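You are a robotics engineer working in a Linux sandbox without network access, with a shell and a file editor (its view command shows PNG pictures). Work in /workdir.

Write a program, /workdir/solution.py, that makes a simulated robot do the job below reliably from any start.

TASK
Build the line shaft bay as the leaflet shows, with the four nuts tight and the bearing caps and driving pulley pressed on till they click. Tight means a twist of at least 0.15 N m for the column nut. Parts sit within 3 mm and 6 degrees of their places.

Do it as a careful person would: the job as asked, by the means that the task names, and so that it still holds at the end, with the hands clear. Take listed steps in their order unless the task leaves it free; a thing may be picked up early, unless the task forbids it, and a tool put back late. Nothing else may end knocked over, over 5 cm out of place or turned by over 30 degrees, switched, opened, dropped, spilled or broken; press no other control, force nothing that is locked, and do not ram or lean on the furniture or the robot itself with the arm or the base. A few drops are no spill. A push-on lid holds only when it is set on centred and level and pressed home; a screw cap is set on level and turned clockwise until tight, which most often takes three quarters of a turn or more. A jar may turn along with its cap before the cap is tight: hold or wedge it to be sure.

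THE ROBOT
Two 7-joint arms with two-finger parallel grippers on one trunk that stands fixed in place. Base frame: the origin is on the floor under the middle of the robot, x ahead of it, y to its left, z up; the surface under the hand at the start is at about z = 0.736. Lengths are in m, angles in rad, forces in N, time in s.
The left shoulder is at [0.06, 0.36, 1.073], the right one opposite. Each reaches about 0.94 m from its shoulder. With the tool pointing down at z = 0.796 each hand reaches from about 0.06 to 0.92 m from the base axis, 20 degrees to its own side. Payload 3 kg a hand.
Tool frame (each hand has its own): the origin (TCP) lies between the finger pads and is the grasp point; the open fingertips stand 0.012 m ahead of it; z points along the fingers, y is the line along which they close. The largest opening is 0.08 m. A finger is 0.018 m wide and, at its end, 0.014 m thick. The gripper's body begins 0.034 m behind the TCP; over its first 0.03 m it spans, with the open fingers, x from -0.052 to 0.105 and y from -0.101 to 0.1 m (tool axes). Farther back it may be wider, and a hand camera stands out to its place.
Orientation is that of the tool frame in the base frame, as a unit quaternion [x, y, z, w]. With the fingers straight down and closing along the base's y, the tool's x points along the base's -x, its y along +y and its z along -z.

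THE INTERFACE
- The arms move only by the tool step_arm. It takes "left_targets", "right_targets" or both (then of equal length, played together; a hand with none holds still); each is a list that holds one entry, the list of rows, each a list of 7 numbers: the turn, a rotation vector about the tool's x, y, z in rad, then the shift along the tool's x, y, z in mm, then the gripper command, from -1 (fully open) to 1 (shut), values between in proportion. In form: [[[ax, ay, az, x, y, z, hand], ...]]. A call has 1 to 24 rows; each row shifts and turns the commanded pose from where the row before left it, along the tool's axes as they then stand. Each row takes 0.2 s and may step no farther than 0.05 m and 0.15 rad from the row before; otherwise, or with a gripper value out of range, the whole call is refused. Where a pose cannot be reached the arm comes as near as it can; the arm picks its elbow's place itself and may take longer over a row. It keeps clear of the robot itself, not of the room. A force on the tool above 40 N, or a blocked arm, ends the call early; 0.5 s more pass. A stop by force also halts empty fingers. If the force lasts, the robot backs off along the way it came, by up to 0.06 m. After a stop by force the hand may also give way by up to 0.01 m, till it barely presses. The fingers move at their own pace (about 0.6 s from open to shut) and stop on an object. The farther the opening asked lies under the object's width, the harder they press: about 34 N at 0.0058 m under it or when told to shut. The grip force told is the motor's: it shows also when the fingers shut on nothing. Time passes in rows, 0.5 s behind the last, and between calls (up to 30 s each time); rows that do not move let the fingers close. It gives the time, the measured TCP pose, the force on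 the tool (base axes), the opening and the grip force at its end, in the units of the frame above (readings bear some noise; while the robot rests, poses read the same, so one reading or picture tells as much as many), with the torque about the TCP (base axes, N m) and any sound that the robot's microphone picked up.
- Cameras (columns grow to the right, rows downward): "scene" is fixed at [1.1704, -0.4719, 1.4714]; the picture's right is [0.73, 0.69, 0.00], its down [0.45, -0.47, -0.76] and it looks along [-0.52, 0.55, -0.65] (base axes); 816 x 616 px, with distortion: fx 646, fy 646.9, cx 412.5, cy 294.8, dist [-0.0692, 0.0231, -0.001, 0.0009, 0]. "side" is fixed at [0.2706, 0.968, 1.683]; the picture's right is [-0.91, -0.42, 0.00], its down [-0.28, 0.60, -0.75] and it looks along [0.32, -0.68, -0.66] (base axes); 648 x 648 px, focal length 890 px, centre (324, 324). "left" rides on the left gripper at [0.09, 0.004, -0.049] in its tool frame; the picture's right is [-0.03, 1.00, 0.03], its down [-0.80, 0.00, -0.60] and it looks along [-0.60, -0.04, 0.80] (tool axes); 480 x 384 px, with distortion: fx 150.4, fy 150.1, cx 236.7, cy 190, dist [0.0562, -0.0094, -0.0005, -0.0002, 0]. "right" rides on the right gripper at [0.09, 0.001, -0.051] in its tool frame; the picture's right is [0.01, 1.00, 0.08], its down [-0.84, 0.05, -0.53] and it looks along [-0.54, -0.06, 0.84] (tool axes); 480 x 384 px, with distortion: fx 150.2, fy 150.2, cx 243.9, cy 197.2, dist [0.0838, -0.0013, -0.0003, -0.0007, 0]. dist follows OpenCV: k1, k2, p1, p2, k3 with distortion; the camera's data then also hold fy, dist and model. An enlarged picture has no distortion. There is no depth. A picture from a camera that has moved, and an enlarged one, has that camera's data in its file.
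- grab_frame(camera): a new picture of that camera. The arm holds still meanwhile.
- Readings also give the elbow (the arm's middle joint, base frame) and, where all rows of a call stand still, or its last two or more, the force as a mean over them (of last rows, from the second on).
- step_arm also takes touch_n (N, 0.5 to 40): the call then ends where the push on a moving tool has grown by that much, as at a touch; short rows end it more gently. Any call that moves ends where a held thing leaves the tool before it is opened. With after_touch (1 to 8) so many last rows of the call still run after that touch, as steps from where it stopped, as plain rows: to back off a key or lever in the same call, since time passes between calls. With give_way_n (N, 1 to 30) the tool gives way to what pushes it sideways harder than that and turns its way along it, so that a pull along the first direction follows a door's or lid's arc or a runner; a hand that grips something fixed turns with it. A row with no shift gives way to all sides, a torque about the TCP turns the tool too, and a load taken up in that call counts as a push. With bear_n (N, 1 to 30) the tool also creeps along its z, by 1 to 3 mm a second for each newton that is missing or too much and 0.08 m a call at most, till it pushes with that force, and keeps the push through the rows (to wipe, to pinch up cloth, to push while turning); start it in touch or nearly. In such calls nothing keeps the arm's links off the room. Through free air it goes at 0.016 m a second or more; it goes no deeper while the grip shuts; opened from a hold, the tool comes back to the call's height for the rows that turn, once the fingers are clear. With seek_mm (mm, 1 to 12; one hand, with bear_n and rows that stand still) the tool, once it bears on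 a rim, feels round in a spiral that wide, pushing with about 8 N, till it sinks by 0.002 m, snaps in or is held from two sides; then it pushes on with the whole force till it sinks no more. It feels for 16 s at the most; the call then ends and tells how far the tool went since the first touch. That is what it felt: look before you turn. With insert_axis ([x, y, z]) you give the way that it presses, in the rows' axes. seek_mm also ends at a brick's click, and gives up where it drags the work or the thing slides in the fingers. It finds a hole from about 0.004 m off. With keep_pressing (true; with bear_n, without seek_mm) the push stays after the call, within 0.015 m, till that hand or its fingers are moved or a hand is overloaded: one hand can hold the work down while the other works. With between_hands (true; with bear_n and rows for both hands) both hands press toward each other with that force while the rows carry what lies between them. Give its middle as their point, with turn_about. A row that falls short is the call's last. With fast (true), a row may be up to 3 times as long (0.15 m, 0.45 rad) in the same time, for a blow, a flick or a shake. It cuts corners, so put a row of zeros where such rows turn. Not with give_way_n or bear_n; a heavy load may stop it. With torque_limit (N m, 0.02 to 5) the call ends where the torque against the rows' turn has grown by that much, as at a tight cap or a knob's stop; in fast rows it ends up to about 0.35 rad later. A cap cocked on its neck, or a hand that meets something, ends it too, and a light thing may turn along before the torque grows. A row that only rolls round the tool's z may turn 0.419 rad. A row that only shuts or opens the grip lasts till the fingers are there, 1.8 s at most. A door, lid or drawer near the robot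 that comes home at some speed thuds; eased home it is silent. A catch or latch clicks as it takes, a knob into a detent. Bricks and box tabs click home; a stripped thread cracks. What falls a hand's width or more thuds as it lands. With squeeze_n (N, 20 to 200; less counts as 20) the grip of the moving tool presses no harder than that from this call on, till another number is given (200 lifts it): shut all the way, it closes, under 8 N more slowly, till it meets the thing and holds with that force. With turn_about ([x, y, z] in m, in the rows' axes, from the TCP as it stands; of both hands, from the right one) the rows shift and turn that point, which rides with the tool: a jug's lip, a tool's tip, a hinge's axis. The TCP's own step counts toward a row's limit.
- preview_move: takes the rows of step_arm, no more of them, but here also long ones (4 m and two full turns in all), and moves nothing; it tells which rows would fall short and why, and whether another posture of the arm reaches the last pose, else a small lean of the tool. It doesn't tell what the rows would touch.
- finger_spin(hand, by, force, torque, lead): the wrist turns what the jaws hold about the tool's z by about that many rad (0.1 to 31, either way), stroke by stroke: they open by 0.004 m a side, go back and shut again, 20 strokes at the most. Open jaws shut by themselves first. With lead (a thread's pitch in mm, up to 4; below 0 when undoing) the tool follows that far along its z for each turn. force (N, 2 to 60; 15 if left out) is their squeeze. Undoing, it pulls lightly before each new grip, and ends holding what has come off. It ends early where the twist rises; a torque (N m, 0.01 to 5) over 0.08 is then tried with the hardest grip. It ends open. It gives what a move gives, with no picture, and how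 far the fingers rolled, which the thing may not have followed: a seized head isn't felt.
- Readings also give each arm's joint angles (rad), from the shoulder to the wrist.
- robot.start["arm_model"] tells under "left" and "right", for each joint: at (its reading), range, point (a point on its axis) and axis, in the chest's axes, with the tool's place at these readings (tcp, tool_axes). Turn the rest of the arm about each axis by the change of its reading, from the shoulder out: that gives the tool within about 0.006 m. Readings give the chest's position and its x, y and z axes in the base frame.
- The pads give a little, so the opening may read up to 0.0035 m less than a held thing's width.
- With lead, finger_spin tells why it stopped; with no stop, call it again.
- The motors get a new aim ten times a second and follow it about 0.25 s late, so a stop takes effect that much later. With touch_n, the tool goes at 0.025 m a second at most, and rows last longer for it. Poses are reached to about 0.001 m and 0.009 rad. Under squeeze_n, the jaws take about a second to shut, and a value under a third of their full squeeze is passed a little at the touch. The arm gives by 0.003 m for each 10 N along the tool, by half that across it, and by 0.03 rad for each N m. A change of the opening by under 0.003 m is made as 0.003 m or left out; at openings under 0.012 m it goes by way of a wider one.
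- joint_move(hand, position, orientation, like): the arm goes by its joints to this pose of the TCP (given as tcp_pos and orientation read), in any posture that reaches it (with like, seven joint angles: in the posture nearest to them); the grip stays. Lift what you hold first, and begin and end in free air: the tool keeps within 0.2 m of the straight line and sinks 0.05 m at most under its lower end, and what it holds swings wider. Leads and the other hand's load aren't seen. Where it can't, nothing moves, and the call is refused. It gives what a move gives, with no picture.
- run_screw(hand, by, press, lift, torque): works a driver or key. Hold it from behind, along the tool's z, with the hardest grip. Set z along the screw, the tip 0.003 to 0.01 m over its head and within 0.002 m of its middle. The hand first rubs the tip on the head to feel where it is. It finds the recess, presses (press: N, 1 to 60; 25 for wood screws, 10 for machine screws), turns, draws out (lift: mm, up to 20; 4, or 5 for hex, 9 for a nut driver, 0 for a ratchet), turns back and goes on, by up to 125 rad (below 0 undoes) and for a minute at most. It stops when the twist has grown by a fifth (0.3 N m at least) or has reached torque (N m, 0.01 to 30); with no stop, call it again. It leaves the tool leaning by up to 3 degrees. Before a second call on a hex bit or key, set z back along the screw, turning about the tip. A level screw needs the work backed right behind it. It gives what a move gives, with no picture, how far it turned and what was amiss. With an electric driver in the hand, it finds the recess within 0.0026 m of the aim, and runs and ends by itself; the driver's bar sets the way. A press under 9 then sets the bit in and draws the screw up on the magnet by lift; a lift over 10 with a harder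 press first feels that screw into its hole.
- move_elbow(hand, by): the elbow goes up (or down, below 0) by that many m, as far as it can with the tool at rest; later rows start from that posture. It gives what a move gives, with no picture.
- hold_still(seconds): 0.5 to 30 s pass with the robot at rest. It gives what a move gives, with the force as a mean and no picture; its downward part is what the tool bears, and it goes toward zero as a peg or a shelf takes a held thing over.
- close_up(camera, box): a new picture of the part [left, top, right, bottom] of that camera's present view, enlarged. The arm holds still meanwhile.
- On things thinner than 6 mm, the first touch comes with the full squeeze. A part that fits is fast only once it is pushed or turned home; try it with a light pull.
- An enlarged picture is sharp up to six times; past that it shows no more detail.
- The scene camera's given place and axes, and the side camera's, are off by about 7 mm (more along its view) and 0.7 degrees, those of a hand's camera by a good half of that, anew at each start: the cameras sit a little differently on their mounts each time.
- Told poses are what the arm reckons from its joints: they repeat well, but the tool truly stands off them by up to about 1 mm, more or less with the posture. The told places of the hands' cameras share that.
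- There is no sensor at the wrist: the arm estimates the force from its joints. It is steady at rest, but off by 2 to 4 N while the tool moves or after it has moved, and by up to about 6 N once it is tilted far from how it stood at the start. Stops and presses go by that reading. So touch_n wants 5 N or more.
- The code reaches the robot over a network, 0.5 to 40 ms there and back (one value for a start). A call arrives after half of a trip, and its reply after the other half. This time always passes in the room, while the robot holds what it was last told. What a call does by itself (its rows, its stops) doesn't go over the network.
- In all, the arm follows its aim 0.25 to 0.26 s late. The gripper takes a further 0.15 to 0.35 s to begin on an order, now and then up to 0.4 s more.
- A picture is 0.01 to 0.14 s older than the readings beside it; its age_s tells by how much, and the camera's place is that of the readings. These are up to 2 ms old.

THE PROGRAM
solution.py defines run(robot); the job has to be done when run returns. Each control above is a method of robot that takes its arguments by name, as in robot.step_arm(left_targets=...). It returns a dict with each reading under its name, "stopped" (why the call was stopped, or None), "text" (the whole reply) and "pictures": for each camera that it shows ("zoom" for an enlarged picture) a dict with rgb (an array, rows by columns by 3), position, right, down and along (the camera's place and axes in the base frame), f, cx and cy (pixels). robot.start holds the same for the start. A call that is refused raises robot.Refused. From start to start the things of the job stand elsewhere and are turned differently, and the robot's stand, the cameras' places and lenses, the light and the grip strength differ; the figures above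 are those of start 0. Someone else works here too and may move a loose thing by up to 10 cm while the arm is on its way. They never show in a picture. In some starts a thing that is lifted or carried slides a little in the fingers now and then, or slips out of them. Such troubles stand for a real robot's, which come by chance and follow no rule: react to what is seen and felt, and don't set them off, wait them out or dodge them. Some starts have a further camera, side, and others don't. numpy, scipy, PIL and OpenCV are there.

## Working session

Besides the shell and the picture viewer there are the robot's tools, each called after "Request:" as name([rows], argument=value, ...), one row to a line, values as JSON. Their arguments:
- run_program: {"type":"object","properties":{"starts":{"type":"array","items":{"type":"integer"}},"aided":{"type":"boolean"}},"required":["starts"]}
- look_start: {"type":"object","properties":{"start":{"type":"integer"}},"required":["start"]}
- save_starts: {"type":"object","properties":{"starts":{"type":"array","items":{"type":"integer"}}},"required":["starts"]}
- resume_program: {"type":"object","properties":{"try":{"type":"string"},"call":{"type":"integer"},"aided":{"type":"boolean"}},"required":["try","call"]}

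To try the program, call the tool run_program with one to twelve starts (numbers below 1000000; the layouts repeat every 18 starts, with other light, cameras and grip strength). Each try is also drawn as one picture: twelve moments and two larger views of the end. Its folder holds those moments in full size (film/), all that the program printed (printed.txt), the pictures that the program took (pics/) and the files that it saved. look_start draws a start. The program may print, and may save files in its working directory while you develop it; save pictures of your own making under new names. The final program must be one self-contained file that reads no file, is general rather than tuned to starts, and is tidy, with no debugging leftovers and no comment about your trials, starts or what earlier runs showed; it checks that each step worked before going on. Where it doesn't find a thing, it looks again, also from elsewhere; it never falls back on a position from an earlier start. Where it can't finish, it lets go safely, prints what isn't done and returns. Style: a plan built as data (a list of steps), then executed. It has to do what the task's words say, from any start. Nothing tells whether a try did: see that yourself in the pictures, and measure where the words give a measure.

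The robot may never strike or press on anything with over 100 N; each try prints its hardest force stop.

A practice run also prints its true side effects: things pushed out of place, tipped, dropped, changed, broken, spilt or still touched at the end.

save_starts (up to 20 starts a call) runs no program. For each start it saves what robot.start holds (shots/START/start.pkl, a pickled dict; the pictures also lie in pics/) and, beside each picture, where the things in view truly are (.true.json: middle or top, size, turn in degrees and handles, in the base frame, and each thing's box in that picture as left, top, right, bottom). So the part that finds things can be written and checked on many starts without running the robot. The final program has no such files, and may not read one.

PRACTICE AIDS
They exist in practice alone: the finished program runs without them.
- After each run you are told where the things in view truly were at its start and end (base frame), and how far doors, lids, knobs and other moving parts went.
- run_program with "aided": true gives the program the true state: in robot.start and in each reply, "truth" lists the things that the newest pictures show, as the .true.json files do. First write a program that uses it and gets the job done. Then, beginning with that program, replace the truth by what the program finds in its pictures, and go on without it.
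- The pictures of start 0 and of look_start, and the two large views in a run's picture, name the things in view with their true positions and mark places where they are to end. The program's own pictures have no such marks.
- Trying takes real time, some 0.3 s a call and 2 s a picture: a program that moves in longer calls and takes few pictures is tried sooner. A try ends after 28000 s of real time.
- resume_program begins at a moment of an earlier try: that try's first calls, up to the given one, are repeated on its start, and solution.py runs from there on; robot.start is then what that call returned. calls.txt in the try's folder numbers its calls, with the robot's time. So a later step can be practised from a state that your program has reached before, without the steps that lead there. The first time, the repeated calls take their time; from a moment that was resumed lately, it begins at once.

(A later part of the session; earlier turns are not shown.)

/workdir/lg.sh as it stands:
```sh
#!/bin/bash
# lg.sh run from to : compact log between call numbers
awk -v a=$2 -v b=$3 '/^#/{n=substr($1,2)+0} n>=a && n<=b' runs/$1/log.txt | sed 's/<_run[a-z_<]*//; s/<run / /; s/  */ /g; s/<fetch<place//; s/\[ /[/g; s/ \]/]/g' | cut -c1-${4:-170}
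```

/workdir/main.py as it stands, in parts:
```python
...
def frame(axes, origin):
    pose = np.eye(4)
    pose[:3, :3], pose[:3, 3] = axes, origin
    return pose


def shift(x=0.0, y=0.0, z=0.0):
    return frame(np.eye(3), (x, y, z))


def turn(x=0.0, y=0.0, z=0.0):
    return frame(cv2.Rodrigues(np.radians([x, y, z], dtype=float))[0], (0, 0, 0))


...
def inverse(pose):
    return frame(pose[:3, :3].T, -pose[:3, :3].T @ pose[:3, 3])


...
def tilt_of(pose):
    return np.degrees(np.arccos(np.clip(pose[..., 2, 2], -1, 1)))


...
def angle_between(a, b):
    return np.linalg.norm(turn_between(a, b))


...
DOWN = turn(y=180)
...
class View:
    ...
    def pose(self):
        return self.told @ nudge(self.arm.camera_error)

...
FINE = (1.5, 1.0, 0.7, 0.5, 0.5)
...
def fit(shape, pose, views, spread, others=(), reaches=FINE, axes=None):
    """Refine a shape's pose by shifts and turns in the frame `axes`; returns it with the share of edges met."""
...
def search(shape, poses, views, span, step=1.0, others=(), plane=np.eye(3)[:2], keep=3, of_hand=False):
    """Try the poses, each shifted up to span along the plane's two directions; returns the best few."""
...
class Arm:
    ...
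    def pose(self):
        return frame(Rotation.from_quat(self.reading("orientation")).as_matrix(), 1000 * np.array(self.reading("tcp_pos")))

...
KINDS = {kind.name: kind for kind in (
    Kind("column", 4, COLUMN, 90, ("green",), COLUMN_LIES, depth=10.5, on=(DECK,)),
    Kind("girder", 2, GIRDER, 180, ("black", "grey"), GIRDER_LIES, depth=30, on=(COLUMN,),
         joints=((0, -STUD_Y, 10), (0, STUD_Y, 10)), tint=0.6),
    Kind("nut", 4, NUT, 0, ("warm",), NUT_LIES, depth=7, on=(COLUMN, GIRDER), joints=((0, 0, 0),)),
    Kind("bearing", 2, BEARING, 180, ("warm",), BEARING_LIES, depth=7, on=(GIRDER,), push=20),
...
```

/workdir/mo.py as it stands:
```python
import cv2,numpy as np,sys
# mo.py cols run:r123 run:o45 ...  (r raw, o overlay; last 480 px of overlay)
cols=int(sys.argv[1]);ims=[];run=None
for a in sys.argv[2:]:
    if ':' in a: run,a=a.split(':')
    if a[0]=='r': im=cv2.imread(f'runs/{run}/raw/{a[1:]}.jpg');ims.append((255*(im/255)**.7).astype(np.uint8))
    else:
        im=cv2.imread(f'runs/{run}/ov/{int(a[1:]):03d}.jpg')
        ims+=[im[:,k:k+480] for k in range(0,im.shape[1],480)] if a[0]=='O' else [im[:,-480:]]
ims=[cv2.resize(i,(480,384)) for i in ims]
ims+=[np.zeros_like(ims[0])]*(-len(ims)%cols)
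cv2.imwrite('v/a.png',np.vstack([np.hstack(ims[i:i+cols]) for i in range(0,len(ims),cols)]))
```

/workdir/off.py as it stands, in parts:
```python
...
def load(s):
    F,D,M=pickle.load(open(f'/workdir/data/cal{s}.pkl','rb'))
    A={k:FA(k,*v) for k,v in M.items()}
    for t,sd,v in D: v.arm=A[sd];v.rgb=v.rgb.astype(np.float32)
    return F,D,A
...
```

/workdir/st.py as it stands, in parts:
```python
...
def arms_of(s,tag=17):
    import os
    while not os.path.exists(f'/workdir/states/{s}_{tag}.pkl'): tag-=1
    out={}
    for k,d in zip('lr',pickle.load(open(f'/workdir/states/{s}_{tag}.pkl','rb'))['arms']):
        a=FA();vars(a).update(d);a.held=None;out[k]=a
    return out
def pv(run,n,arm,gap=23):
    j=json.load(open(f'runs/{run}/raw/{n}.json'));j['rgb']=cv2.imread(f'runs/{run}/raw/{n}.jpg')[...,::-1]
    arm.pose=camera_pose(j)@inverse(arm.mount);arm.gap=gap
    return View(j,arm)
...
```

```bash
cd /workdir; a=$(grep "saved 13" runs/050_start130/log.txt | awk '{print $5}'); ./lg.sh 050_start130 $((a+10)) 876 150 | grep -v "hold \|go<\|sight<\|sight_held\|sight_floor" | sed 's/stopped in row.*limit at/STOP/; s/(the readings.*//' | head -64
```

```text
#804 t1353 step l grasp<take<relay p[778.8 269.2 769.4] F[-1.3 -2.8 0.] M0.01 g31.5/37 
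#805 t1354 step l grasp<take<relay p[779. 269.1 794.4] F[0.6 -2.6 -0.9] M-0.18 g31.7/37 
#813 t1362 step l lower<set_down<relay p[575.1 0.4 774.1] F[-1.2 -2.8 -1.4] M-0.16 g31.7/36 
#814 t1363 step l lower<set_down<relay {'touch_n': 6} p[575.7 0.2 769.5] F[-0.7 -3.2 4.] M-0.08 g31.7/37 
#815 t1365 step l release<set_down<relay p[575.7 0.1 767.9] F[-0.3 -3.1 -0.6] M-0.24 g38.5/0 
#816 t1366 step l release<set_down<relay p[575.9 0.1 812.6] F[-0.6 -3.7 -1.7] M-0.09 g38.5/0 
 TAKE bearing 0 right w16 cost41 [576. 0. 770.] yaw90 tilt10 roll-58 bend[23. 8.] slack187 -> [802. -61. 911.] yaw14 tilt10 roll8 bend[53. 1.] slack41
#821 t1378 step r reach<take<take p[576.4 -0.1 849.7] F[1.4 0.2 -0.6] M0.14 g38.0/0 
#824 t1382 step r reach<take<take p[576.1 0.7 805.3] F[2.6 -0.2 -0.3] M-0.07 g38.0/0 
#827 t1385 step r arrive<reach<take p[575.6 0.4 770.7] F[1.3 -0.5 -1.] M0.03 g38.0/0 
#828 t1386 step r grasp<take<fetch p[575.6 0.4 770.8] F[1.7 -0.4 -1.] M0.03 g15.6/37 
#829 t1387 step r grasp<take<fetch p[576. 0.1 795.5] F[1.4 1. -2.4] M0.15 g15.6/37 
 fit236 @836 sight_seat<line_up<place GIRDER met 0.62 len 288 x [0.1 1.62 -0.52 0. 0. 0.6 0. 0. 0. 0. 0. 0.]
 fit237 @836 sight_seat<line_up<place GIRDER met 0.62 len 288 x [0.1 1.62 -0.52 0. 0. 0.61 0. 0. 0. 0. 0. 0.]
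 fit238 @836 sight_seat<line_up<place GIRDER met 0.62 len 288 x [0.1 1.62 -0.52 0. 0. 0.61 0. 0. 0. 0. 0. 0.]
#837 t1396 step r line_up<place p[803.4 -61.4 927.4] F[1.4 0.8 -1.4] M0.00 g15.6/37 
 fit240 @840 sight_seat<line_up<place GIRDER met 0.57 len 376 x [0.35 1.45 -0.12 0. 0. 0.62 0. 0. 0. 0. 0. 0.]
 fit241 @840 sight_seat<line_up<place GIRDER met 0.57 len 376 x [0.35 1.45 -0.12 0. 0. 0.62 0. 0. 0. 0. 0. 0.]
#841 t1399 step r arrive<line_up<place p[803.4 -60. 920.7] F[1.7 0.1 -1.8] M-0.12 g15.6/37 
#842 t1400 step r arrive<line_up<place p[803.6 -61.6 919.6] F[0.6 -0.5 -2.5] M-0.12 g15.6/37 
#843 t1401 step r place {'touch_n': 7} p[803.4 -60.8 916.3] F[1.7 -1.1 -1.7] M-0.06 g15.6/37 stopped in row 3 (right hand): the force on the tool chan
#844 t1402 step r place {'bear_n': 20} p[803.9 -60.7 914.4] F[-1. -2.6 14.9] M-0.03 g15.6/37 
#845 t1403 step r place p[803.8 -61. 914.4] F[6.1 -0.1 2.6] M-0.05 g15.6/37 
 fit243 @850 sight_seat<line_up<place GIRDER met 0.09 len 283 x [1.1 -1.06 -0.24 0. 0. -0.22 0. 0. 0. 0. 0. 0.]
 fit244 @850 sight_seat<line_up<place GIRDER met 0.17 len 280 x [2.37 -1. -0.29 0. 0. 0.01 0. 0. 0. 0. 0. 0.]
 fit245 @850 sight_seat<line_up<place GIRDER met 0.18 len 280 x [2.38 -1. -0.29 0. 0. 0.04 0. 0. 0. 0. 0. 0.]
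!! right bearing: the seat of the bearing is not to be seen
!! right bearing: the right arm was stopped: STOP 113 N 
!! right bearing: the right arm was stopped: STOP 77 N 
!! right bearing: the right arm was stopped: STOP 78 N 
!! right bearing: the right arm was stopped: STOP 83 N 
!! right bearing: the right arm was stopped: STOP 94 N 
!! right bearing: the right arm was stopped: STOP 83 N 
!! right bearing: the right arm was stopped: STOP 76 N 
!! right bearing: the right arm was stopped: STOP 138 N 
!! right bearing: the right arm was stopped: STOP 107 N 
!! FAILED 13
```

```bash
cd /workdir && ./lg.sh 050_start130 843 860 260 | grep -v "hold \|  *fit" | sed 's/stopped in row.*limit at/STOP/; s/(the readings.*//' | head -24;  ./lg.sh 050_start130 829 840 200 | grep sight_held; python3 mo.py 3 050_start130:o239 O241 r850; grep -h "place {'touch_n\|place {'bear_n': 20" runs/04[12]_*/log.txt runs/050*/log.txt | grep -c "bear_n': 20}"; grep -h "seek_mm" runs/04[12]_*/log.txt runs/050*/log.txt runs/03[45]*/log.txt | wc -l
```

```text
#843 t1401 step r place {'touch_n': 7} p[803.4 -60.8 916.3] F[1.7 -1.1 -1.7] M-0.06 g15.6/37 stopped in row 3 (right hand): the force on the tool changed by as much as was asked; the commanded pose now lies on the row's line, as far along as the tool got
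#844 t1402 step r place {'bear_n': 20} p[803.9 -60.7 914.4] F[-1. -2.6 14.9] M-0.03 g15.6/37 
#845 t1403 step r place p[803.8 -61. 914.4] F[6.1 -0.1 2.6] M-0.05 g15.6/37 
#846 t1404 step r go<travel<line_up p[802.3 -61.3 964.6] F[1.7 -0.7 -6.3] M0.06 g15.6/37 J[0.1 0.9 0.4 1.1 -0.4 1. 0.3]
#847 t1406 step r go<travel<line_up p[783.3 -56. 968.5] F[1.5 0. -6.5] M-0.03 g15.6/37 J[-0. 0.9 0.6 1.1 -0.4 1.1 -0.8]
!! right bearing: the seat of the bearing is not to be seen
#851 t1411 step r go<travel<lower p[576.3 -1.2 968.1] F[0.4 0.1 -8.4] M-0.04 g15.6/37 J[-0.3 0.5 0.9 2. -0.3 0.8 -0.8]
#852 t1412 step r go<travel<lower p[583.2 0.8 887.7] F[2.6 -1. 0.4] M0.00 g15.9/37 J[-0.2 0.6 0.8 2. -0.4 0.7 -0.7] | STOP 113 N 
!! right bearing: the right arm was stopped: STOP 113 N 
#853 t1414 step r let_go<recover p[582.1 0.4 926.] F[1.1 0. -7.1] M-0.02 g15.9/37 
#854 t1415 step r go<travel<lower p[574.9 -0.6 925.9] F[2.1 -1.1 -6.9] M-0.12 g15.9/37 J[-0.2 0.5 0.8 2. -0.4 0.7 -0.7]
#855 t1416 step r go<travel<lower p[579.8 1. 887.7] F[2.1 -1.8 -2.4] M0.15 g15.9/37 J[-0.2 0.6 0.8 2. -0.4 0.7 -0.7] | STOP 77 N 
!! right bearing: the right arm was stopped: STOP 77 N 
#856 t1418 step r let_go<recover p[579.7 0.9 926.4] F[1.6 0.2 -6.4] M-0.13 g15.9/36 
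#857 t1419 step r go<travel<lower p[575.6 -0.7 926.4] F[0.1 -0.5 -6.1] M-0.23 g15.9/37 J[-0.2 0.5 0.8 2. -0.4 0.7 -0.8]
#858 t1420 step r go<travel<lower p[580.7 1. 887.8] F[0.8 -0.7 -2.9] M-0.09 g15.9/37 J[-0.1 0.6 0.8 2. -0.4 0.7 -0.7] | STOP 78 N 
!! right bearing: the right arm was stopped: STOP 78 N 
#859 t1421 step r let_go<recover p[579.7 1.1 927.] F[0.2 0. -7.2] M-0.02 g15.9/37 
#860 t1422 step r go<travel<lower p[576.9 -0.4 926.9] F[1.1 -1. -5.9] M-0.01 g15.9/36 J[-0.2 0.5 0.8 2. -0.4 0.7 -0.8]
#830 t1388 hold r sight_held<grasp<take p[576. 0.3 795.5] F[1.5 1. -2.3] M0.15 g15.6/36 
 fit234 @831 sight_held<grasp<take BEARING met 0.89 len 187 x [-0.33 -0.13 0.08 -0.09 0.18 0.09]
#838 t1397 hold r sight_held<line_up<place p[803.4 -61.4 927.4] F[1.7 1.4 -2.2] M-0.04 g15.6/37 
 fit239 @839 sight_held<line_up<place BEARING met 0.77 len 188 x [-0.27 0.24 0.27 -0.02 0.1 0.06]
0
2
```

View /workdir/v/a.png

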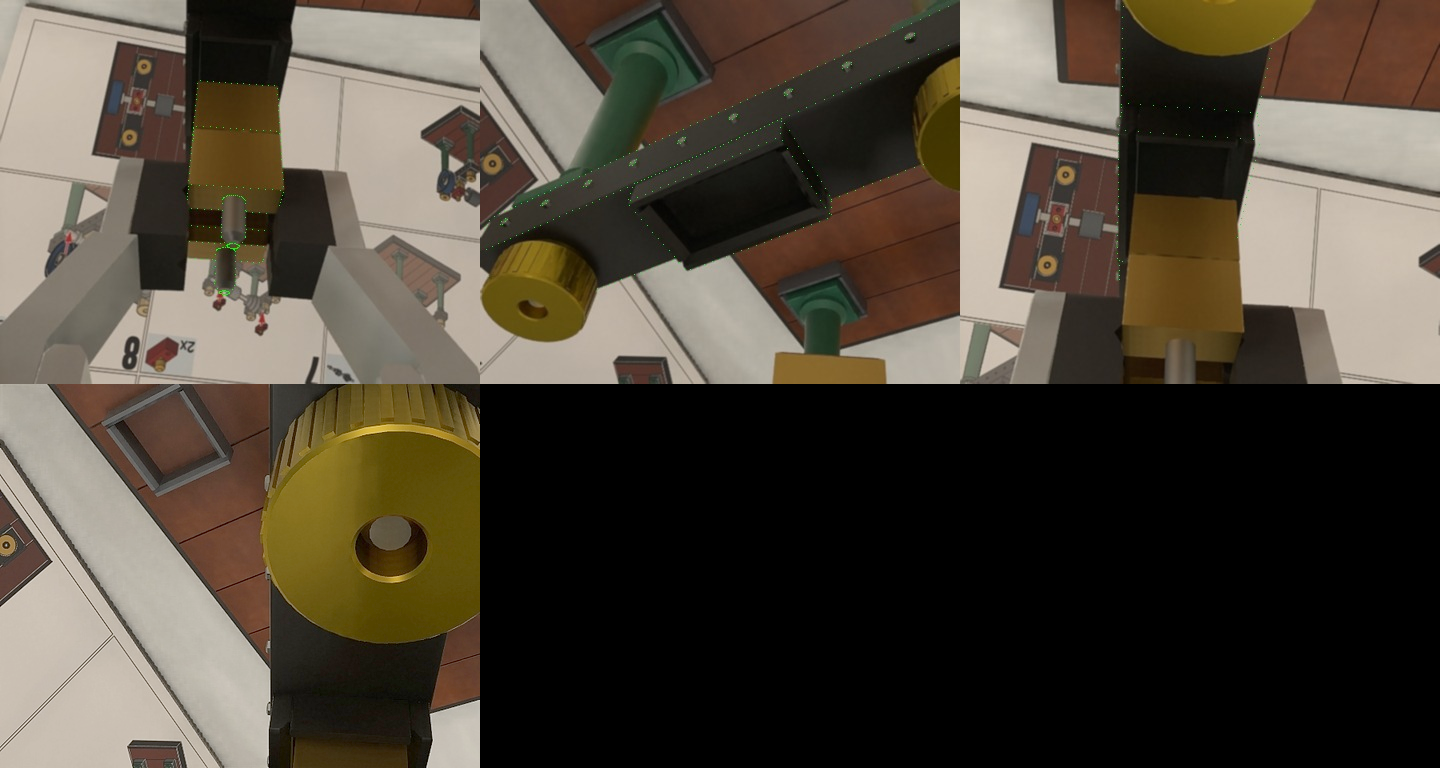

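```bash
cd /workdir && grep -E "^ *(843|844|845)\b" runs/050_start130/calls.txt | cut -c1-330; cat > t44.py <<'E'
import re,glob,sys,numpy as np
o=[]
for f in sorted(glob.glob('runs/04[126]_*/log.txt')+glob.glob('runs/05*/log.txt')):
    on=False;z0=None;cur=None
    for l in open(f):
        if l.startswith('====='): on=sys.argv[1] in l
        if not on or l[0]!='#': continue
        m=re.search(r' p\[(.*?)\] F\[(.*?)\].* g([\d.]+)/',l);z=float(m[1].split()[2]);F=float(m[2].split()[2])
        if 'arrive<line_up' in l: z0=z
        elif "place" in l and 'touch_n' in l and 'lower' not in l: cur=f"{f.split('start')[1][:-8]}/{float(m[3]):.0f}:{z0-z:.1f}"
        elif 'bear_n' in l and cur: o.append((z0-z,cur+f">{z0-z:.1f}@{F:.0f}"));cur=None
o.sort();print(len(o),' '.join(x[1] for x in o[:24]));print(np.percentile([x[0] for x in o],[25,50,75,100]))
E
python3 t44.py bearing
```

```text
843 1401.0 s step_arm
844 1402.2 s step_arm
845 1403.1 s step_arm
83 82/32:3.8>4.1@18 84/32:3.9>4.2@19 102/32:4.9>5.1@18 81/32:4.9>5.1@19 101/32:4.7>5.2@18 122/32:5.0>5.2@19 130/16:3.3>5.2@15 76/16:6.0>8.2@15 106/32:6.3>8.3@16 120/32:6.5>8.4@17 63/32:6.3>8.4@17 120/32:5.7>8.5@14 81/32:6.2>8.5@17 80/32:6.3>8.6@14 71/32:5.3>8.7@14 84/32:5.4>8.8@15 62/31:6.7>8.9@17 64/32:4.7>8.9@12 64/32:6.5>8.9@17 76/32:7.0>8.9@18 79/32:6.6>8.9@15 82/32:6.7>8.9@15 85/16:6.5>8.9@16 101/32:6.8>8.9@18
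[ 8.9  9.3  9.7 10.9]
```

```bash
cd /workdir && for r in 042_start82 042_start84 046_start102 050_start122; do echo $r; awk '/^=====/{on=/bearing/} on' runs/$r/log.txt | grep -E "^#.*(arrive<line_up| place[ <])" | grep -v "go<\|sight\|line_up<place  *p" | sed 's/stopped.*//; s/  */ /g; s/ t[0-9]* step//; s/ M.*//; s/\[ /[/g' | cut -c1-100 | grep -B2 -A3 "place p"; done; grep -E "^#84[2-6] " runs/050_start130/log.txt | cut -c1-400
```

```text
042_start82
042_start84
046_start102
050_start122
#842 t1400 step r arrive<line_up<place  p[803.6 -61.6 919.6] F[ 0.6 -0.5 -2.5] M-0.12 g15.6/37 
#843 t1401 step r place<_run_module_as_main {'touch_n': 7} p[803.4 -60.8 916.3] F[ 1.7 -1.1 -1.7] M-0.06 g15.6/37 stopped in row 3 (right hand): the force on the tool changed by as much as was asked; the commanded pose now lies on the row's line, as far along as the tool got
#844 t1402 step r place<_run_module_as_main {'bear_n': 20} p[803.9 -60.7 914.4] F[-1.  -2.6 14.9] M-0.03 g15.6/37 
#845 t1403 step r place<_run_module_as_main  p[803.8 -61.  914.4] F[ 6.1 -0.1  2.6] M-0.05 g15.6/37 
#846 t1404 step r go<travel<line_up  p[802.3 -61.3 964.6] F[ 1.7 -0.7 -6.3] M0.06 g15.6/37 J[ 0.1  0.9  0.4  1.1 -0.4  1.   0.3]
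```

```bash
cd /workdir && for r in 042_start82 042_start84 046_start102 050_start122 042_start81; do echo $r; awk '/^=====/{on=/bearing/} on' runs/$r/log.txt | sed 's/<_run_module_as_main//' | grep -E "^#.*(arrive<line_up| place )" | sed 's/stopped.*//; s/  */ /g; s/ t[0-9]* step//; s/ M.*//; s/\[ /[/g' | cut -c1-100 | grep -B1 -A4 " [lr] place p"; done
```

```text
042_start82
#743 l place {'bear_n': 20} p[738.2 -23.7 907.7] F[-8.4 4. 17.9]
#744 l place p[738. -22.9 904.9] F[-1. 1.1 2.5]
#754 l arrive<line_up<place p[737.1 -22.3 912.7] F[-0.9 0.7 0.6]
#755 l place {'touch_n': 7} p[737.4 -22.6 906.2] F[-1.5 0. 4.5]
#756 l place {'bear_n': 20} p[737.6 -23.1 903.5] F[-1.8 1.7 17. ]
#809 r arrive<line_up<place p[739.1 -173.5 912.3] F[2.1 -0.5 0. ]
042_start84
#848 l place {'bear_n': 20} p[798.2 63.9 918.3] F[-8.7 2.3 19.3]
#849 l place p[798.2 65.1 915.1] F[0.2 0.1 3. ]
#859 l arrive<line_up<place p[796.7 65.5 927.3] F[1. 0.4 0.1]
#860 l place {'touch_n': 7} p[797.1 65.5 922. ] F[-0.9 -0.1 6.1]
#861 l place {'bear_n': 20} p[797.6 65.6 917.8] F[1.4 -1.5 15.8]
046_start102
#817 l place {'bear_n': 20} p[807.9 214.5 915.5] F[-8.2 1. 17.6]
#818 l place p[808.1 215.5 913.5] F[2.7 -1.7 -0.6]
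#828 l arrive<line_up<place p[805.5 215.7 921.6] F[-0.7 -2.4 -1.8]
#829 l place {'touch_n': 7} p[807.1 214.6 915. ] F[1.7 -1.4 1. ]
#830 l place {'bear_n': 20} p[807.2 214.6 911.5] F[-0.1 -0.7 12.7]
#858 l arrive<line_up<place p[797.5 64.3 922.7] F[2.3 -3.3 0.3]
050_start122
#732 r place {'bear_n': 20} p[754.7 -205.2 908.7] F[-8.9 -0.8 18.9]
#733 r place p[754. -206.6 906.9] F[-1. 2.4 2.4]
#743 r arrive<line_up<place p[754.1 -207.4 913.4] F[-0.7 0.1 -2.7]
#744 r place {'touch_n': 7} p[754.1 -206.6 907.7] F[-2. 1.4 -2.9]
#745 r place {'bear_n': 20} p[754.3 -206.8 904.3] F[-6.9 1.4 14.5]
042_start81
#774 r place {'bear_n': 20} p[752.1 -134. 900.9] F[-5.9 -1.5 18.7]
#775 r place p[751.8 -134.8 900.2] F[2.1 1.4 3.9]
#785 r arrive<line_up<place p[751.7 -134.8 905.4] F[1.5 0.7 -0.4]
#786 r place {'touch_n': 7} p[751.8 -134.6 899.2] F[0.4 0.8 4.8]
#787 r place {'bear_n': 20} p[752.3 -134.4 896.9] F[-4.5 -1.8 17. ]
```

```bash
cd /workdir && ./lg.sh 050_start127 398 452 175 | grep -v "hold \|identify" | sed 's/stopped in row.*limit at/STOP/; s/(the readings.*//; s/ J\[.*//; s/ x \[.*//; s/ M[-0-9.]* / /' | uniq -f2 | head -56
```

```text
 fit136 @399 sight<reach<take NUT met 0.69 len 200
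#400 t454 step r arrive<reach<take p[673.4 -31.4 755.8] F[-0.8 -1.1 1.3] g45.8/0 
#401 t454 step r arrive<reach<take p[674.7 -33.1 755.8] F[0.8 -1. -0.2] g45.8/0 
#402 t455 step r arrive<reach<take p[673. -31.9 755.6] F[-0.2 0.4 0.3] g45.8/0 
#403 t457 step r grasp<take<fetch p[673.1 -31.8 755.3] F[-1.2 -0.2 -0.8] g22.9/34 
#404 t458 step r grasp<take<fetch p[672.9 -31.7 779.8] F[-1.2 -0.1 -2.9] g0.0/27 stopped in row 3 (right hand): the held thing left the tool; the commanded pose is now t
!! far left nut: the nut slipped out of the fingers
#405 t460 step r let_go<recover p[672.6 -32.2 819.7] F[-1.3 -0.8 -2.4] g8.0/0 
#406 t462 step r go<rest<travel p[673.1 -32.3 1048.1] F[-0.4 0.8 -1.3] g8.0/0
#407 t466 step r go<rest<travel p[620.5 -559.5 1049.3] F[-1.4 1.2 -0.9] g8.0/0
#408 t469 step l go<travel<stands p[674. 4.4 1049.1] F[-2.7 -1.8 -0.7] g30.7/0
#409 t470 step l go<travel<stands p[675.4 1.2 1037.3] F[-1.1 -1.9 -0.2] g30.7/0
#410 t472 step l stands<find_parts<recover p[675.4 1.2 1037.1] F[-1.4 -1.7 -0.1] g79.5/0 
 ID [674. -32.] nut0:0.74 nut1:0.39 nut2:0.32 bea0:0.29 bea1:0.27 bea2:0.35 cap0:0.32 cap1:0.28 cap2:0.41 => ADDED
 ID [581. 309.] nut0:0.10 nut1:0.17 nut2:0.12 bea0:0.22 bea1:0.22 bea2:0.19 cap0:0.21 cap1:0.20 cap2:0.17 => 
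 ID [576. 257.] nut0:0.12 nut1:0.19 nut2:0.12 bea0:0.22 bea1:0.23 bea2:0.19 cap0:0.19 cap1:0.22 cap2:0.16 => 
 ID [566. 166.] nut0:0.10 nut1:0.19 nut2:0.12 bea0:0.19 bea1:0.26 bea2:0.17 cap0:0.21 cap1:0.24 cap2:0.21 => 
 ID [573. 235.] nut0:0.09 nut1:0.18 nut2:0.13 bea0:0.22 bea1:0.22 bea2:0.19 cap0:0.20 cap1:0.23 cap2:0.18 => 
 ID [549. 132.] nut0:0.15 nut1:0.19 nut2:0.13 bea0:0.20 bea1:0.22 bea2:0.20 cap0:0.18 cap1:0.32 cap2:0.17 => 
 TAKE nut 0 right w24 cost66 [674. -32. 756.] yaw105 tilt30 roll-69 bend[47. 28.] slack68 -> [881. -79. 903.] yaw-166 tilt30 roll-174 bend[30. 3.] slack30
#419 t495 step l go<rest<travel p[672.9 2.3 1048.1] F[-2.4 -1.8 -1.7] g79.5/0
#420 t499 step l go<rest<travel p[620.8 560.2 1047.7] F[-1. -1.3 -0.9] g79.5/0
#421 t504 step r go<travel<reach p[668.9 -90.4 1050.] F[-1. -0.1 0.] g8.0/0
#422 t506 step r go<travel<reach p[674.4 -31.9 1050.] F[-0.8 -0.8 0.7] g8.0/0
#423 t507 step r go<travel<reach p[674.8 -32.4 836.] F[-1.1 -1.8 -0.3] g8.0/0
#424 t508 step r reach<take<take p[674.7 -32.6 835.8] F[-0.9 -0.3 -0.5] g46.1/0 
 fit138 @426 sight<reach<take NUT met 0.85 len 100
#427 t512 step r reach<take<take p[675.2 -32.5 791.5] F[1.7 -1.2 -1.6] g46.1/0 
 fit139 @429 sight<reach<take NUT met 0.82 len 200
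#430 t515 step r arrive<reach<take p[674.1 -32.3 755.4] F[1. 1.1 -0.2] g46.1/0 
#431 t516 step r grasp<take<fetch p[674.1 -32.7 755.2] F[-0.1 -0.2 -1.8] g22.7/34 
#432 t517 step r grasp<take<fetch p[674.8 -32.4 780.8] F[0.8 -0.3 -2.2] g22.7/34 
 fit140 @434 sight_held<grasp<take NUT met 0.89 len 71
#435 t519 step r go<travel<line_up p[674.1 -32.4 959.7] F[-0.7 0.9 -3.1] g22.7/34
#436 t521 step r go<travel<line_up p[855.9 -95.7 960.3] F[-1.4 -1.1 0.3] g22.7/34
 fit141 @438 sight_floor<line_up<place DECK met 0.63 len 566
 fit142 @439 sight_seat<line_up<place GIRDER met 0.61 len 374
 fit144 @439 sight_seat<line_up<place STUD met 0.81 len 70
#440 t526 step r line_up<place<screw_on p[880.1 -78.4 919.8] F[-2.3 0.4 0.3] g22.7/34 
 fit145 @442 sight_held<line_up<place NUT met 0.73 len 72
 fit146 @443 sight_seat<line_up<place GIRDER met 0.59 len 690
 fit147 @443 sight_seat<line_up<place GIRDER met 0.59 len 687
 fit148 @443 sight_seat<line_up<place STUD met 0.74 len 80
#444 t529 step r arrive<line_up<place p[879.7 -79.7 911.2] F[-1.3 0. 1.6] g22.7/34 
#445 t530 step r place<screw_on {'touch_n': 7} p[879.9 -78.8 905.6] F[-1.3 0.5 8.4] g22.7/34 
#446 t531 step r place<screw_on {'bear_n': 12.0} p[879.7 -78.5 905.6] F[-0.1 -0.9 11.1] g22.7/33 
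#447 t532 step r place<screw_on p[879.1 -79.5 906.] F[0.5 1.1 -0.8] g22.7/34 
#448 t533 step r go<travel<line_up p[879.6 -79.6 961.4] F[-1.5 -0.8 -3.9] g22.7/33
#449 t536 step r go<travel<line_up p[854.9 -95.1 959.5] F[0.2 0.6 -1.4] g22.7/34
 fit149 @451 sight_floor<line_up<place DECK met 0.59 len 565
 fit150 @452 sight_seat<line_up<place GIRDER met 0.27 len 379
 fit151 @452 sight_seat<line_up<place GIRDER met 0.29 len 381
!! far left nut: the seat of the nut is not to be seen
```

```bash
cd /workdir && grep -E "fit14[0-8] " runs/050_start127/log.txt | sed 's/  */ /g' | cut -c1-110; python3 mo.py 3 050_start127:o140 o145 O148 r452 o149; python3 t44.py nut
```

```text
 fit140 @434 sight_held<grasp<take NUT met 0.89 len 71 x [ 0.49 0.15 0.15 -0.01 -0.24 -0.01]
 fit141 @438 sight_floor<line_up<place DECK met 0.63 len 566 x [-0.1 -0.26 0. 0. 0. 0.02]
 fit142 @439 sight_seat<line_up<place GIRDER met 0.61 len 374 x [ 0.51 -0.11 0.01 0. 0. 0.07 0.22 0.01 0. 0. 0
 fit143 @439 sight_seat<line_up<place GIRDER met 0.61 len 374 x [ 0.51 -0.1 0.02 0. 0. 0.07 0.23 0.01 0. 0. 0.
 fit144 @439 sight_seat<line_up<place STUD met 0.81 len 70 x [ 0.39 -0.27 0.05 0. 0. 0. ]
 fit145 @442 sight_held<line_up<place NUT met 0.73 len 72 x [ 0.5 -0.11 1.05 0. 0.08 -0. ]
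 fit146 @443 sight_seat<line_up<place GIRDER met 0.59 len 690 x [ 0.23 -0.21 -1.17 0. 0. -0.1 0.23 -0.03 0. 0.
 fit147 @443 sight_seat<line_up<place GIRDER met 0.59 len 687 x [ 0.26 -0.18 -1.13 0. 0. -0.13 0.25 -0.05 0. 0
 fit148 @443 sight_seat<line_up<place STUD met 0.74 len 80 x [ 0.34 -0.09 -0.07 0. 0. 0. ]
157 127/23:5.6>5.6@11 104/23:8.3>8.4@10 65/23:8.4>8.5@13 74/23:8.8>8.5@11 69/23:8.7>8.6@11 73/23:8.6>8.7@11 62/23:8.7>8.8@11 102/23:8.6>8.8@12 126/23:9.0>8.8@10 68/23:8.8>8.8@12 80/23:8.8>8.8@12 70/23:8.7>8.9@13 75/23:8.9>8.9@10 76/23:9.0>8.9@10 70/23:9.0>8.9@11 75/23:8.7>8.9@10 105/23:9.0>9.0@12 120/23:8.9>9.0@11 129/23:8.8>9.0@10 61/23:8.7>9.0@12 71/23:8.9>9.0@12 85/23:8.9>9.0@11 124/23:9.0>9.1@9 125/23:9.1>9.1@12
[ 9.3  9.7 10.  10.9]
```

View /workdir/v/a.png

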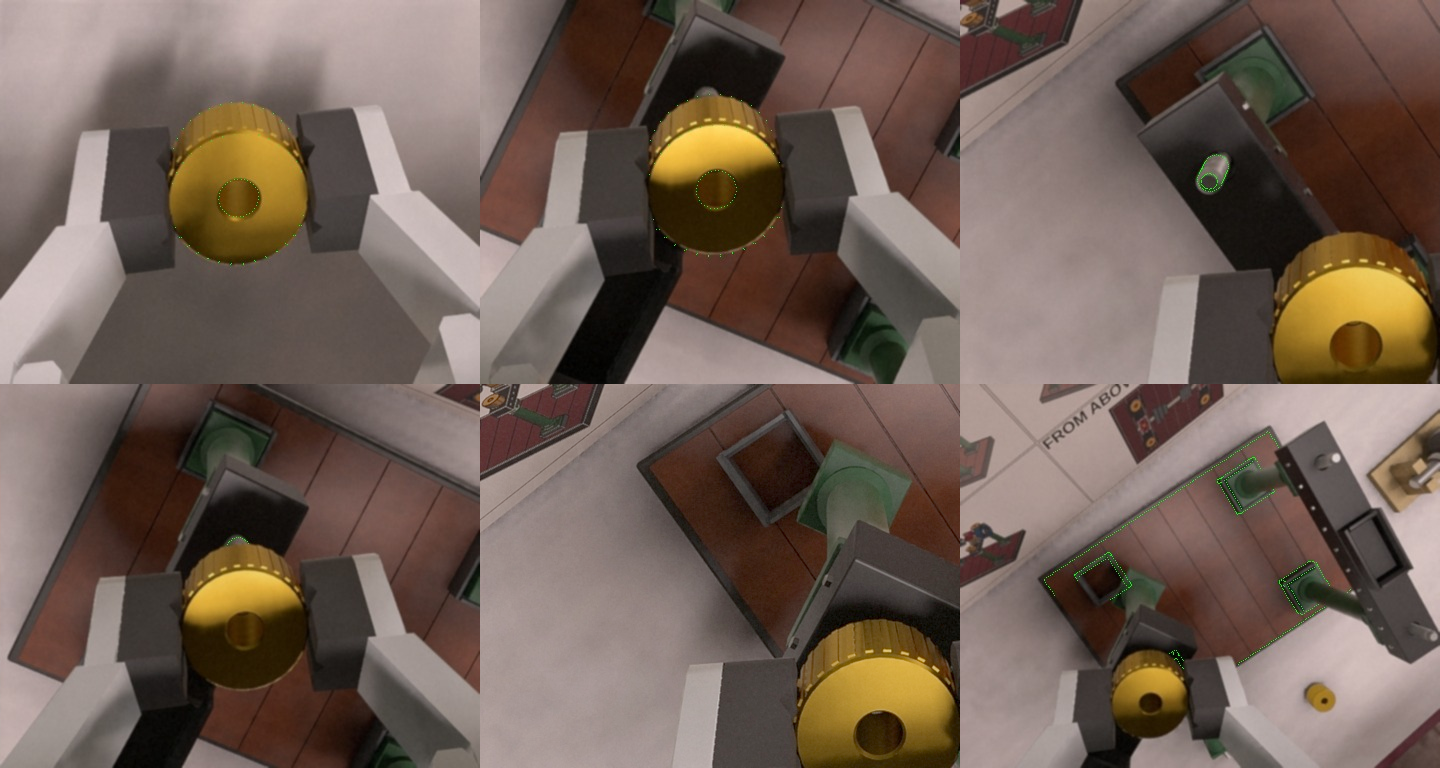

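```bash
cd /workdir
grep -h "proud\|not in its seat\|does not go" runs/0[345]*/log.txt | sort | uniq -c; cat > t45.py <<'E'
# in-hand slides: refit the held nut/bearing/cap at line-up with a loose prior
from st import *
R=[]
for run in sorted(glob.glob('runs/04[12]_*')+glob.glob('runs/050*')):
    run=run[5:];s=int(run.split('start')[1]);A=arms_of(s);t=None
    for l in open(f'runs/{run}/log.txt'):
        if l.startswith('  TAKE'):
            t=re.match(r'  TAKE (nut|bearing|cap) 0 (\w)\w+ w(\d+) cost\d+ \[.*?\] yaw\S+ tilt(\d+)',l);n0=None
        elif t and l.startswith('   fit') and 'sight_held' in l:
            n=int(l.split()[1][1:])
            if n0 is None: n0=n
            elif n!=n0:
                K=KINDS[t[1]];a=A[t[2]];w=float(t[3]);v0=pv(run,n0,a,w-1);v1=pv(run,n,a,w-1)
                gs={round(g.pose[2,0],2):g for g in K.lies[0].grips if g.width==w and abs(tilt_of(g.pose@DOWN)-float(t[4]))<2}
                if gs:
                    p,m=max((fit(K.shape,v0.tool@inverse(g.pose),[v0],(.7,.3,.5,.3,.7,.4),reaches=(2,)+FINE,axes=v0.tool) for g in gs.values()),key=lambda f:f[1])
                    R.append((run,s,t[1],t[2],w,n0,n,inverse(v0.tool)@p,m))
                t=None
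pickle.dump(R,open('v/held.pkl','wb'));print(len(R))
E
python3 t45.py; cat > t46.py <<'E'
from st import *
o=[]
for run,s,k,side,w,n0,n,g,m0 in pickle.load(open('v/held.pkl','rb')):
    K=KINDS[k];v=pv(run,n,arms_of(s)[side],w-1);T=v.tool
    p1,m1=fit(K.shape,T@g,[v],(.7,.3,.5,.3,.7,.4),reaches=(2,)+FINE,axes=T)
    fs=search(K.shape,[T@turn(y=q)@g for q in np.arange(-30,31,1.5)],[v],12,plane=T[:3,[0,2]].T)+[shift(z=-3)@T@g]
    p2,m2=max((fit(K.shape,f,[v],(2,.3,2,.5,3,.8),reaches=(2,)+FINE,axes=T) for f in fs),key=lambda f:f[1])
    p3,m3=max((fit(K.shape,shift(z=-z)@T@g,[v],(.7,.3,.5,.3,.7,.4),reaches=(2,)+FINE,axes=T) for z in (0,2,4,6)),key=lambda f:f[1])
    d=lambda p:(p-T@g)[:3,3]
    o.append((abs(d(p2)[2]),f'{s} {k[:3]} {m0:.2f} | {m1:.2f} {d(p1)} | {m2:.2f} {d(p2)} a{angle_between(p2,T@g):.1f} | {m3:.2f} {d(p3)}',m2-m1,m3-m1,d(p3)[2],d(p1)[2]))
o.sort(reverse=True)
for x in o[:14]: print(x[1])
r=np.array([x[2:] for x in o[14:]]);print(np.percentile(r,[0,5,50,95,100],axis=0).T*[[100],[100],[1],[1]])
E
python3 t46.py
```

```text
      1 !! driving pulley: the pulley does not go onto the shaft
      2 !! far left nut: the nut does not go into its seat
      1 !! far right nut: the nut does not go into its seat
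      1 !! line shaft: the shaft is not in its seat
      1 !! near left nut: the nut does not go into its seat
      1 !! near right nut: the nut is not in its seat
289
64 cap 0.92 | 0.26 [0.  0.3 0.3] | 0.91 [ 0.   0.5 -5.7] a0.8 | 0.89 [ 0.   0.5 -5.6]
67 bea 0.86 | 0.79 [ 0.1 -0.  -0.1] | 0.86 [-1.4  1.4 -4.9] a17.7 | 0.79 [ 0.1 -0.  -0.1]
129 cap 0.90 | 0.24 [-0.  -0.1 -0.4] | 0.87 [ 0.1  0.1 -4.3] a2.0 | 0.85 [ 0.   0.  -4.1]
62 nut 0.87 | 0.30 [-0.2  0.3 -0.7] | 0.95 [-0.   0.  -3.9] a0.6 | 0.95 [ 0.   0.  -3.9]
125 bea 0.77 | 0.29 [ 0.  -0.3 -0. ] | 0.75 [-0.  -0.7 -3.9] a1.4 | 0.76 [-0.  -0.5 -3.8]
61 nut 0.85 | 0.14 [ 0. -0. -0.] | 0.84 [ 0.2  0.1 -3.6] a0.1 | 0.84 [ 0.3  0.2 -3.7]
62 bea 0.89 | 0.33 [-0.1  0.2 -0.1] | 0.86 [-0.   0.1 -3.6] a0.9 | 0.90 [-0.   0.5 -3.1]
122 cap 0.86 | 0.28 [-0.   0.2  0.1] | 0.90 [-0.  -0.  -3.2] a0.9 | 0.81 [-0.  -0.4 -2.9]
73 bea 0.84 | 0.80 [ 0.  0. -0.] | 0.69 [-1.4 -4.8 -2.8] a29.6 | 0.80 [ 0.  0. -0.]
127 nut 0.91 | 0.73 [ 1.2  0.4 -0.7] | 0.90 [ 0.2  0.2 -2.6] a0.8 | 0.90 [ 0.5  0.2 -2.3]
125 bea 0.78 | 0.79 [-0.   0.1 -0.1] | 0.75 [-0.1 -3.3 -2.6] a23.0 | 0.79 [-0.   0.1 -0.1]
76 nut 0.84 | 0.32 [-0.2  0.1 -0.1] | 0.96 [-0.1  0.3 -2.5] a0.2 | 0.96 [-0.2  0.3 -2.5]
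85 bea 0.81 | 0.40 [-0.1  0.1 -0.1] | 0.78 [ 0.1 -0.1 -2.4] a0.1 | 0.78 [ 0.4 -0.6 -2.5]
71 bea 0.76 | 0.84 [-0.  0. -0.] | 0.79 [-0.1 -3.1 -2.2] a23.9 | 0.84 [-0.  0. -0.]
[[-8.1 -1.9  0.1  3.3 58.7]
 [ 0.   0.   0.   1.8 58.6]
 [-2.1 -0.7 -0.   0.1  0.6]
 [-1.2 -0.2 -0.   0.2  0.7]]
```

```bash
cd /workdir && ./lg.sh 050_start123 300 313 150 | grep -v "hold \|identify" | sed 's/stopped in row.*limit at/STOP/; s/(the readings.*//; s/ x \[.*//; s/ M[-0-9.]* / /' | tail -9; grep -B12 "!!" runs/050_start128/log.txt | grep -E "ID.*ADD|TAKE" | cut -c1-140 | head -5; grep -m1 -A40 "slipped" runs/050_start128/log.txt | grep "fit.*COLUMN" | tail -2 | cut -c1-80; python3 - <<'E'
import cv2
a=cv2.imread('/workdir/runs/050_start128/film.png');print(a.shape)
h,w=a.shape[:2];cv2.imwrite('/workdir/v/a.png',a[int(h*.52):,:w//2])
E
```

```text
#306 t359 step l reach<take<take p[775.4 182.4 837.8] F[0.2 0.4 -0.6] g45.4/0 
 fit113 @308 sight<reach<take GIRDER met 0.69 len 395
 fit114 @308 sight<reach<take GIRDER met 0.69 len 395
#309 t363 step l reach<take<take p[776.1 180.5 793.3] F[-1. 1.3 0.6] g45.4/0 
 fit115 @311 sight<reach<take GIRDER met 0.61 len 643
#312 t366 step l arrive<reach<take p[776.1 181.6 756.6] F[0. 1.3 -0.1] g45.4/0 stopped in row 3 (left hand): the force on the tool passed its l
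!! left girder: the left arm was stopped: STOP 40 N 
#313 t368 step l let_go<recover p[775.8 181.4 796.9] F[-1.4 1. -1.2] g53.4/0 
 TAKE girder 0 left w24 cost26 [776. 181. 757.] yaw9 tilt10 roll23 bend[31. 4.] slack88 -> [741. -52. 883.] yaw-18 tilt10 roll13 bend[50. 2.] slack45
   ID [830. -49.] col0:0.27 col1:0.47 col1:0.43 col1:0.49 col1:0.62 col1:0.46 => 0.24 0.46 0.20 0.63 0.67 0.44 ADDED
   ID [824. -56.] col0:0.24 col1:0.57 col1:0.50 col1:0.59 col1:0.62 col1:0.61 =>  ADDED
   ID [805. -24.] col0:0.34 col0:0.37 col1:0.57 col1:0.53 col1:0.55 col1:0.60 col1:0.51 col1:0.45 col1:0.48 col1:0.51 col1:0.49 => 0.26 0.27
   ID [830.   0.] col0:0.33 col1:0.48 col1:0.45 col1:0.42 col1:0.59 col1:0.44 => 0.21 0.48 0.29 0.19 0.63 0.30 ADDED
   ID [824. -56.] col0:0.35 col1:0.57 col1:0.56 col1:0.65 col1:0.65 col1:0.63 =>  ADDED
   fit122 @261 identify<identify<examine COLUMN met 0.57 len 672 x [ 0.07  0.03 
   fit123 @261 identify<identify<examine COLUMN met 0.58 len 675 x [ 0.43 -0.97 
(1000, 1280, 3)
```

View /workdir/v/a.png

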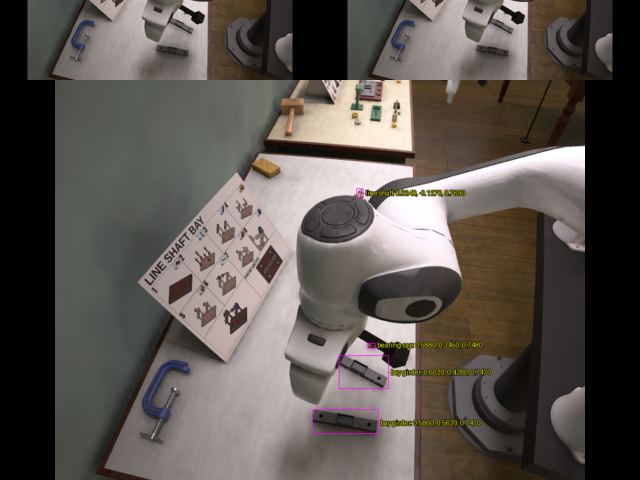

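```bash
cd /workdir && python3 mo.py 3 050_start128:o123 050_start123:o114 o115; ./lg.sh 050_start128 225 244 170 | grep -E "TAKE|grasp|go<" | sed 's/J\[.*\]//' | tail -5
```

```text
#239 t284 hold r sight_held<grasp<take p[925. -96.7 885.1] F[0.6 1. -1.4] M0.20 g5.1/30 
 fit99 @241 sight_held<grasp<take COLUMN met 0.73 len 560 x [-0.1 -0.25 0.41 -0.11 -0.35 0.19]
#242 t285 step r go<travel<line_up p[925.7 -96.1 941.3] F[1.4 0.3 -0.5] M0.18 g0.0/23  | stopped in row 2 (right hand): the held thing left
#243 t287 step r let_go<recover p[925.8 -96.1 980.9] F[1.1 0.2 -1.4] M0.21 g8.0/0 
#244 t288 step r go<travel<stands p[925.8 -96. 1035.6] F[1.3 -0.9 -0.7] M0.31 g8.0/0 
```

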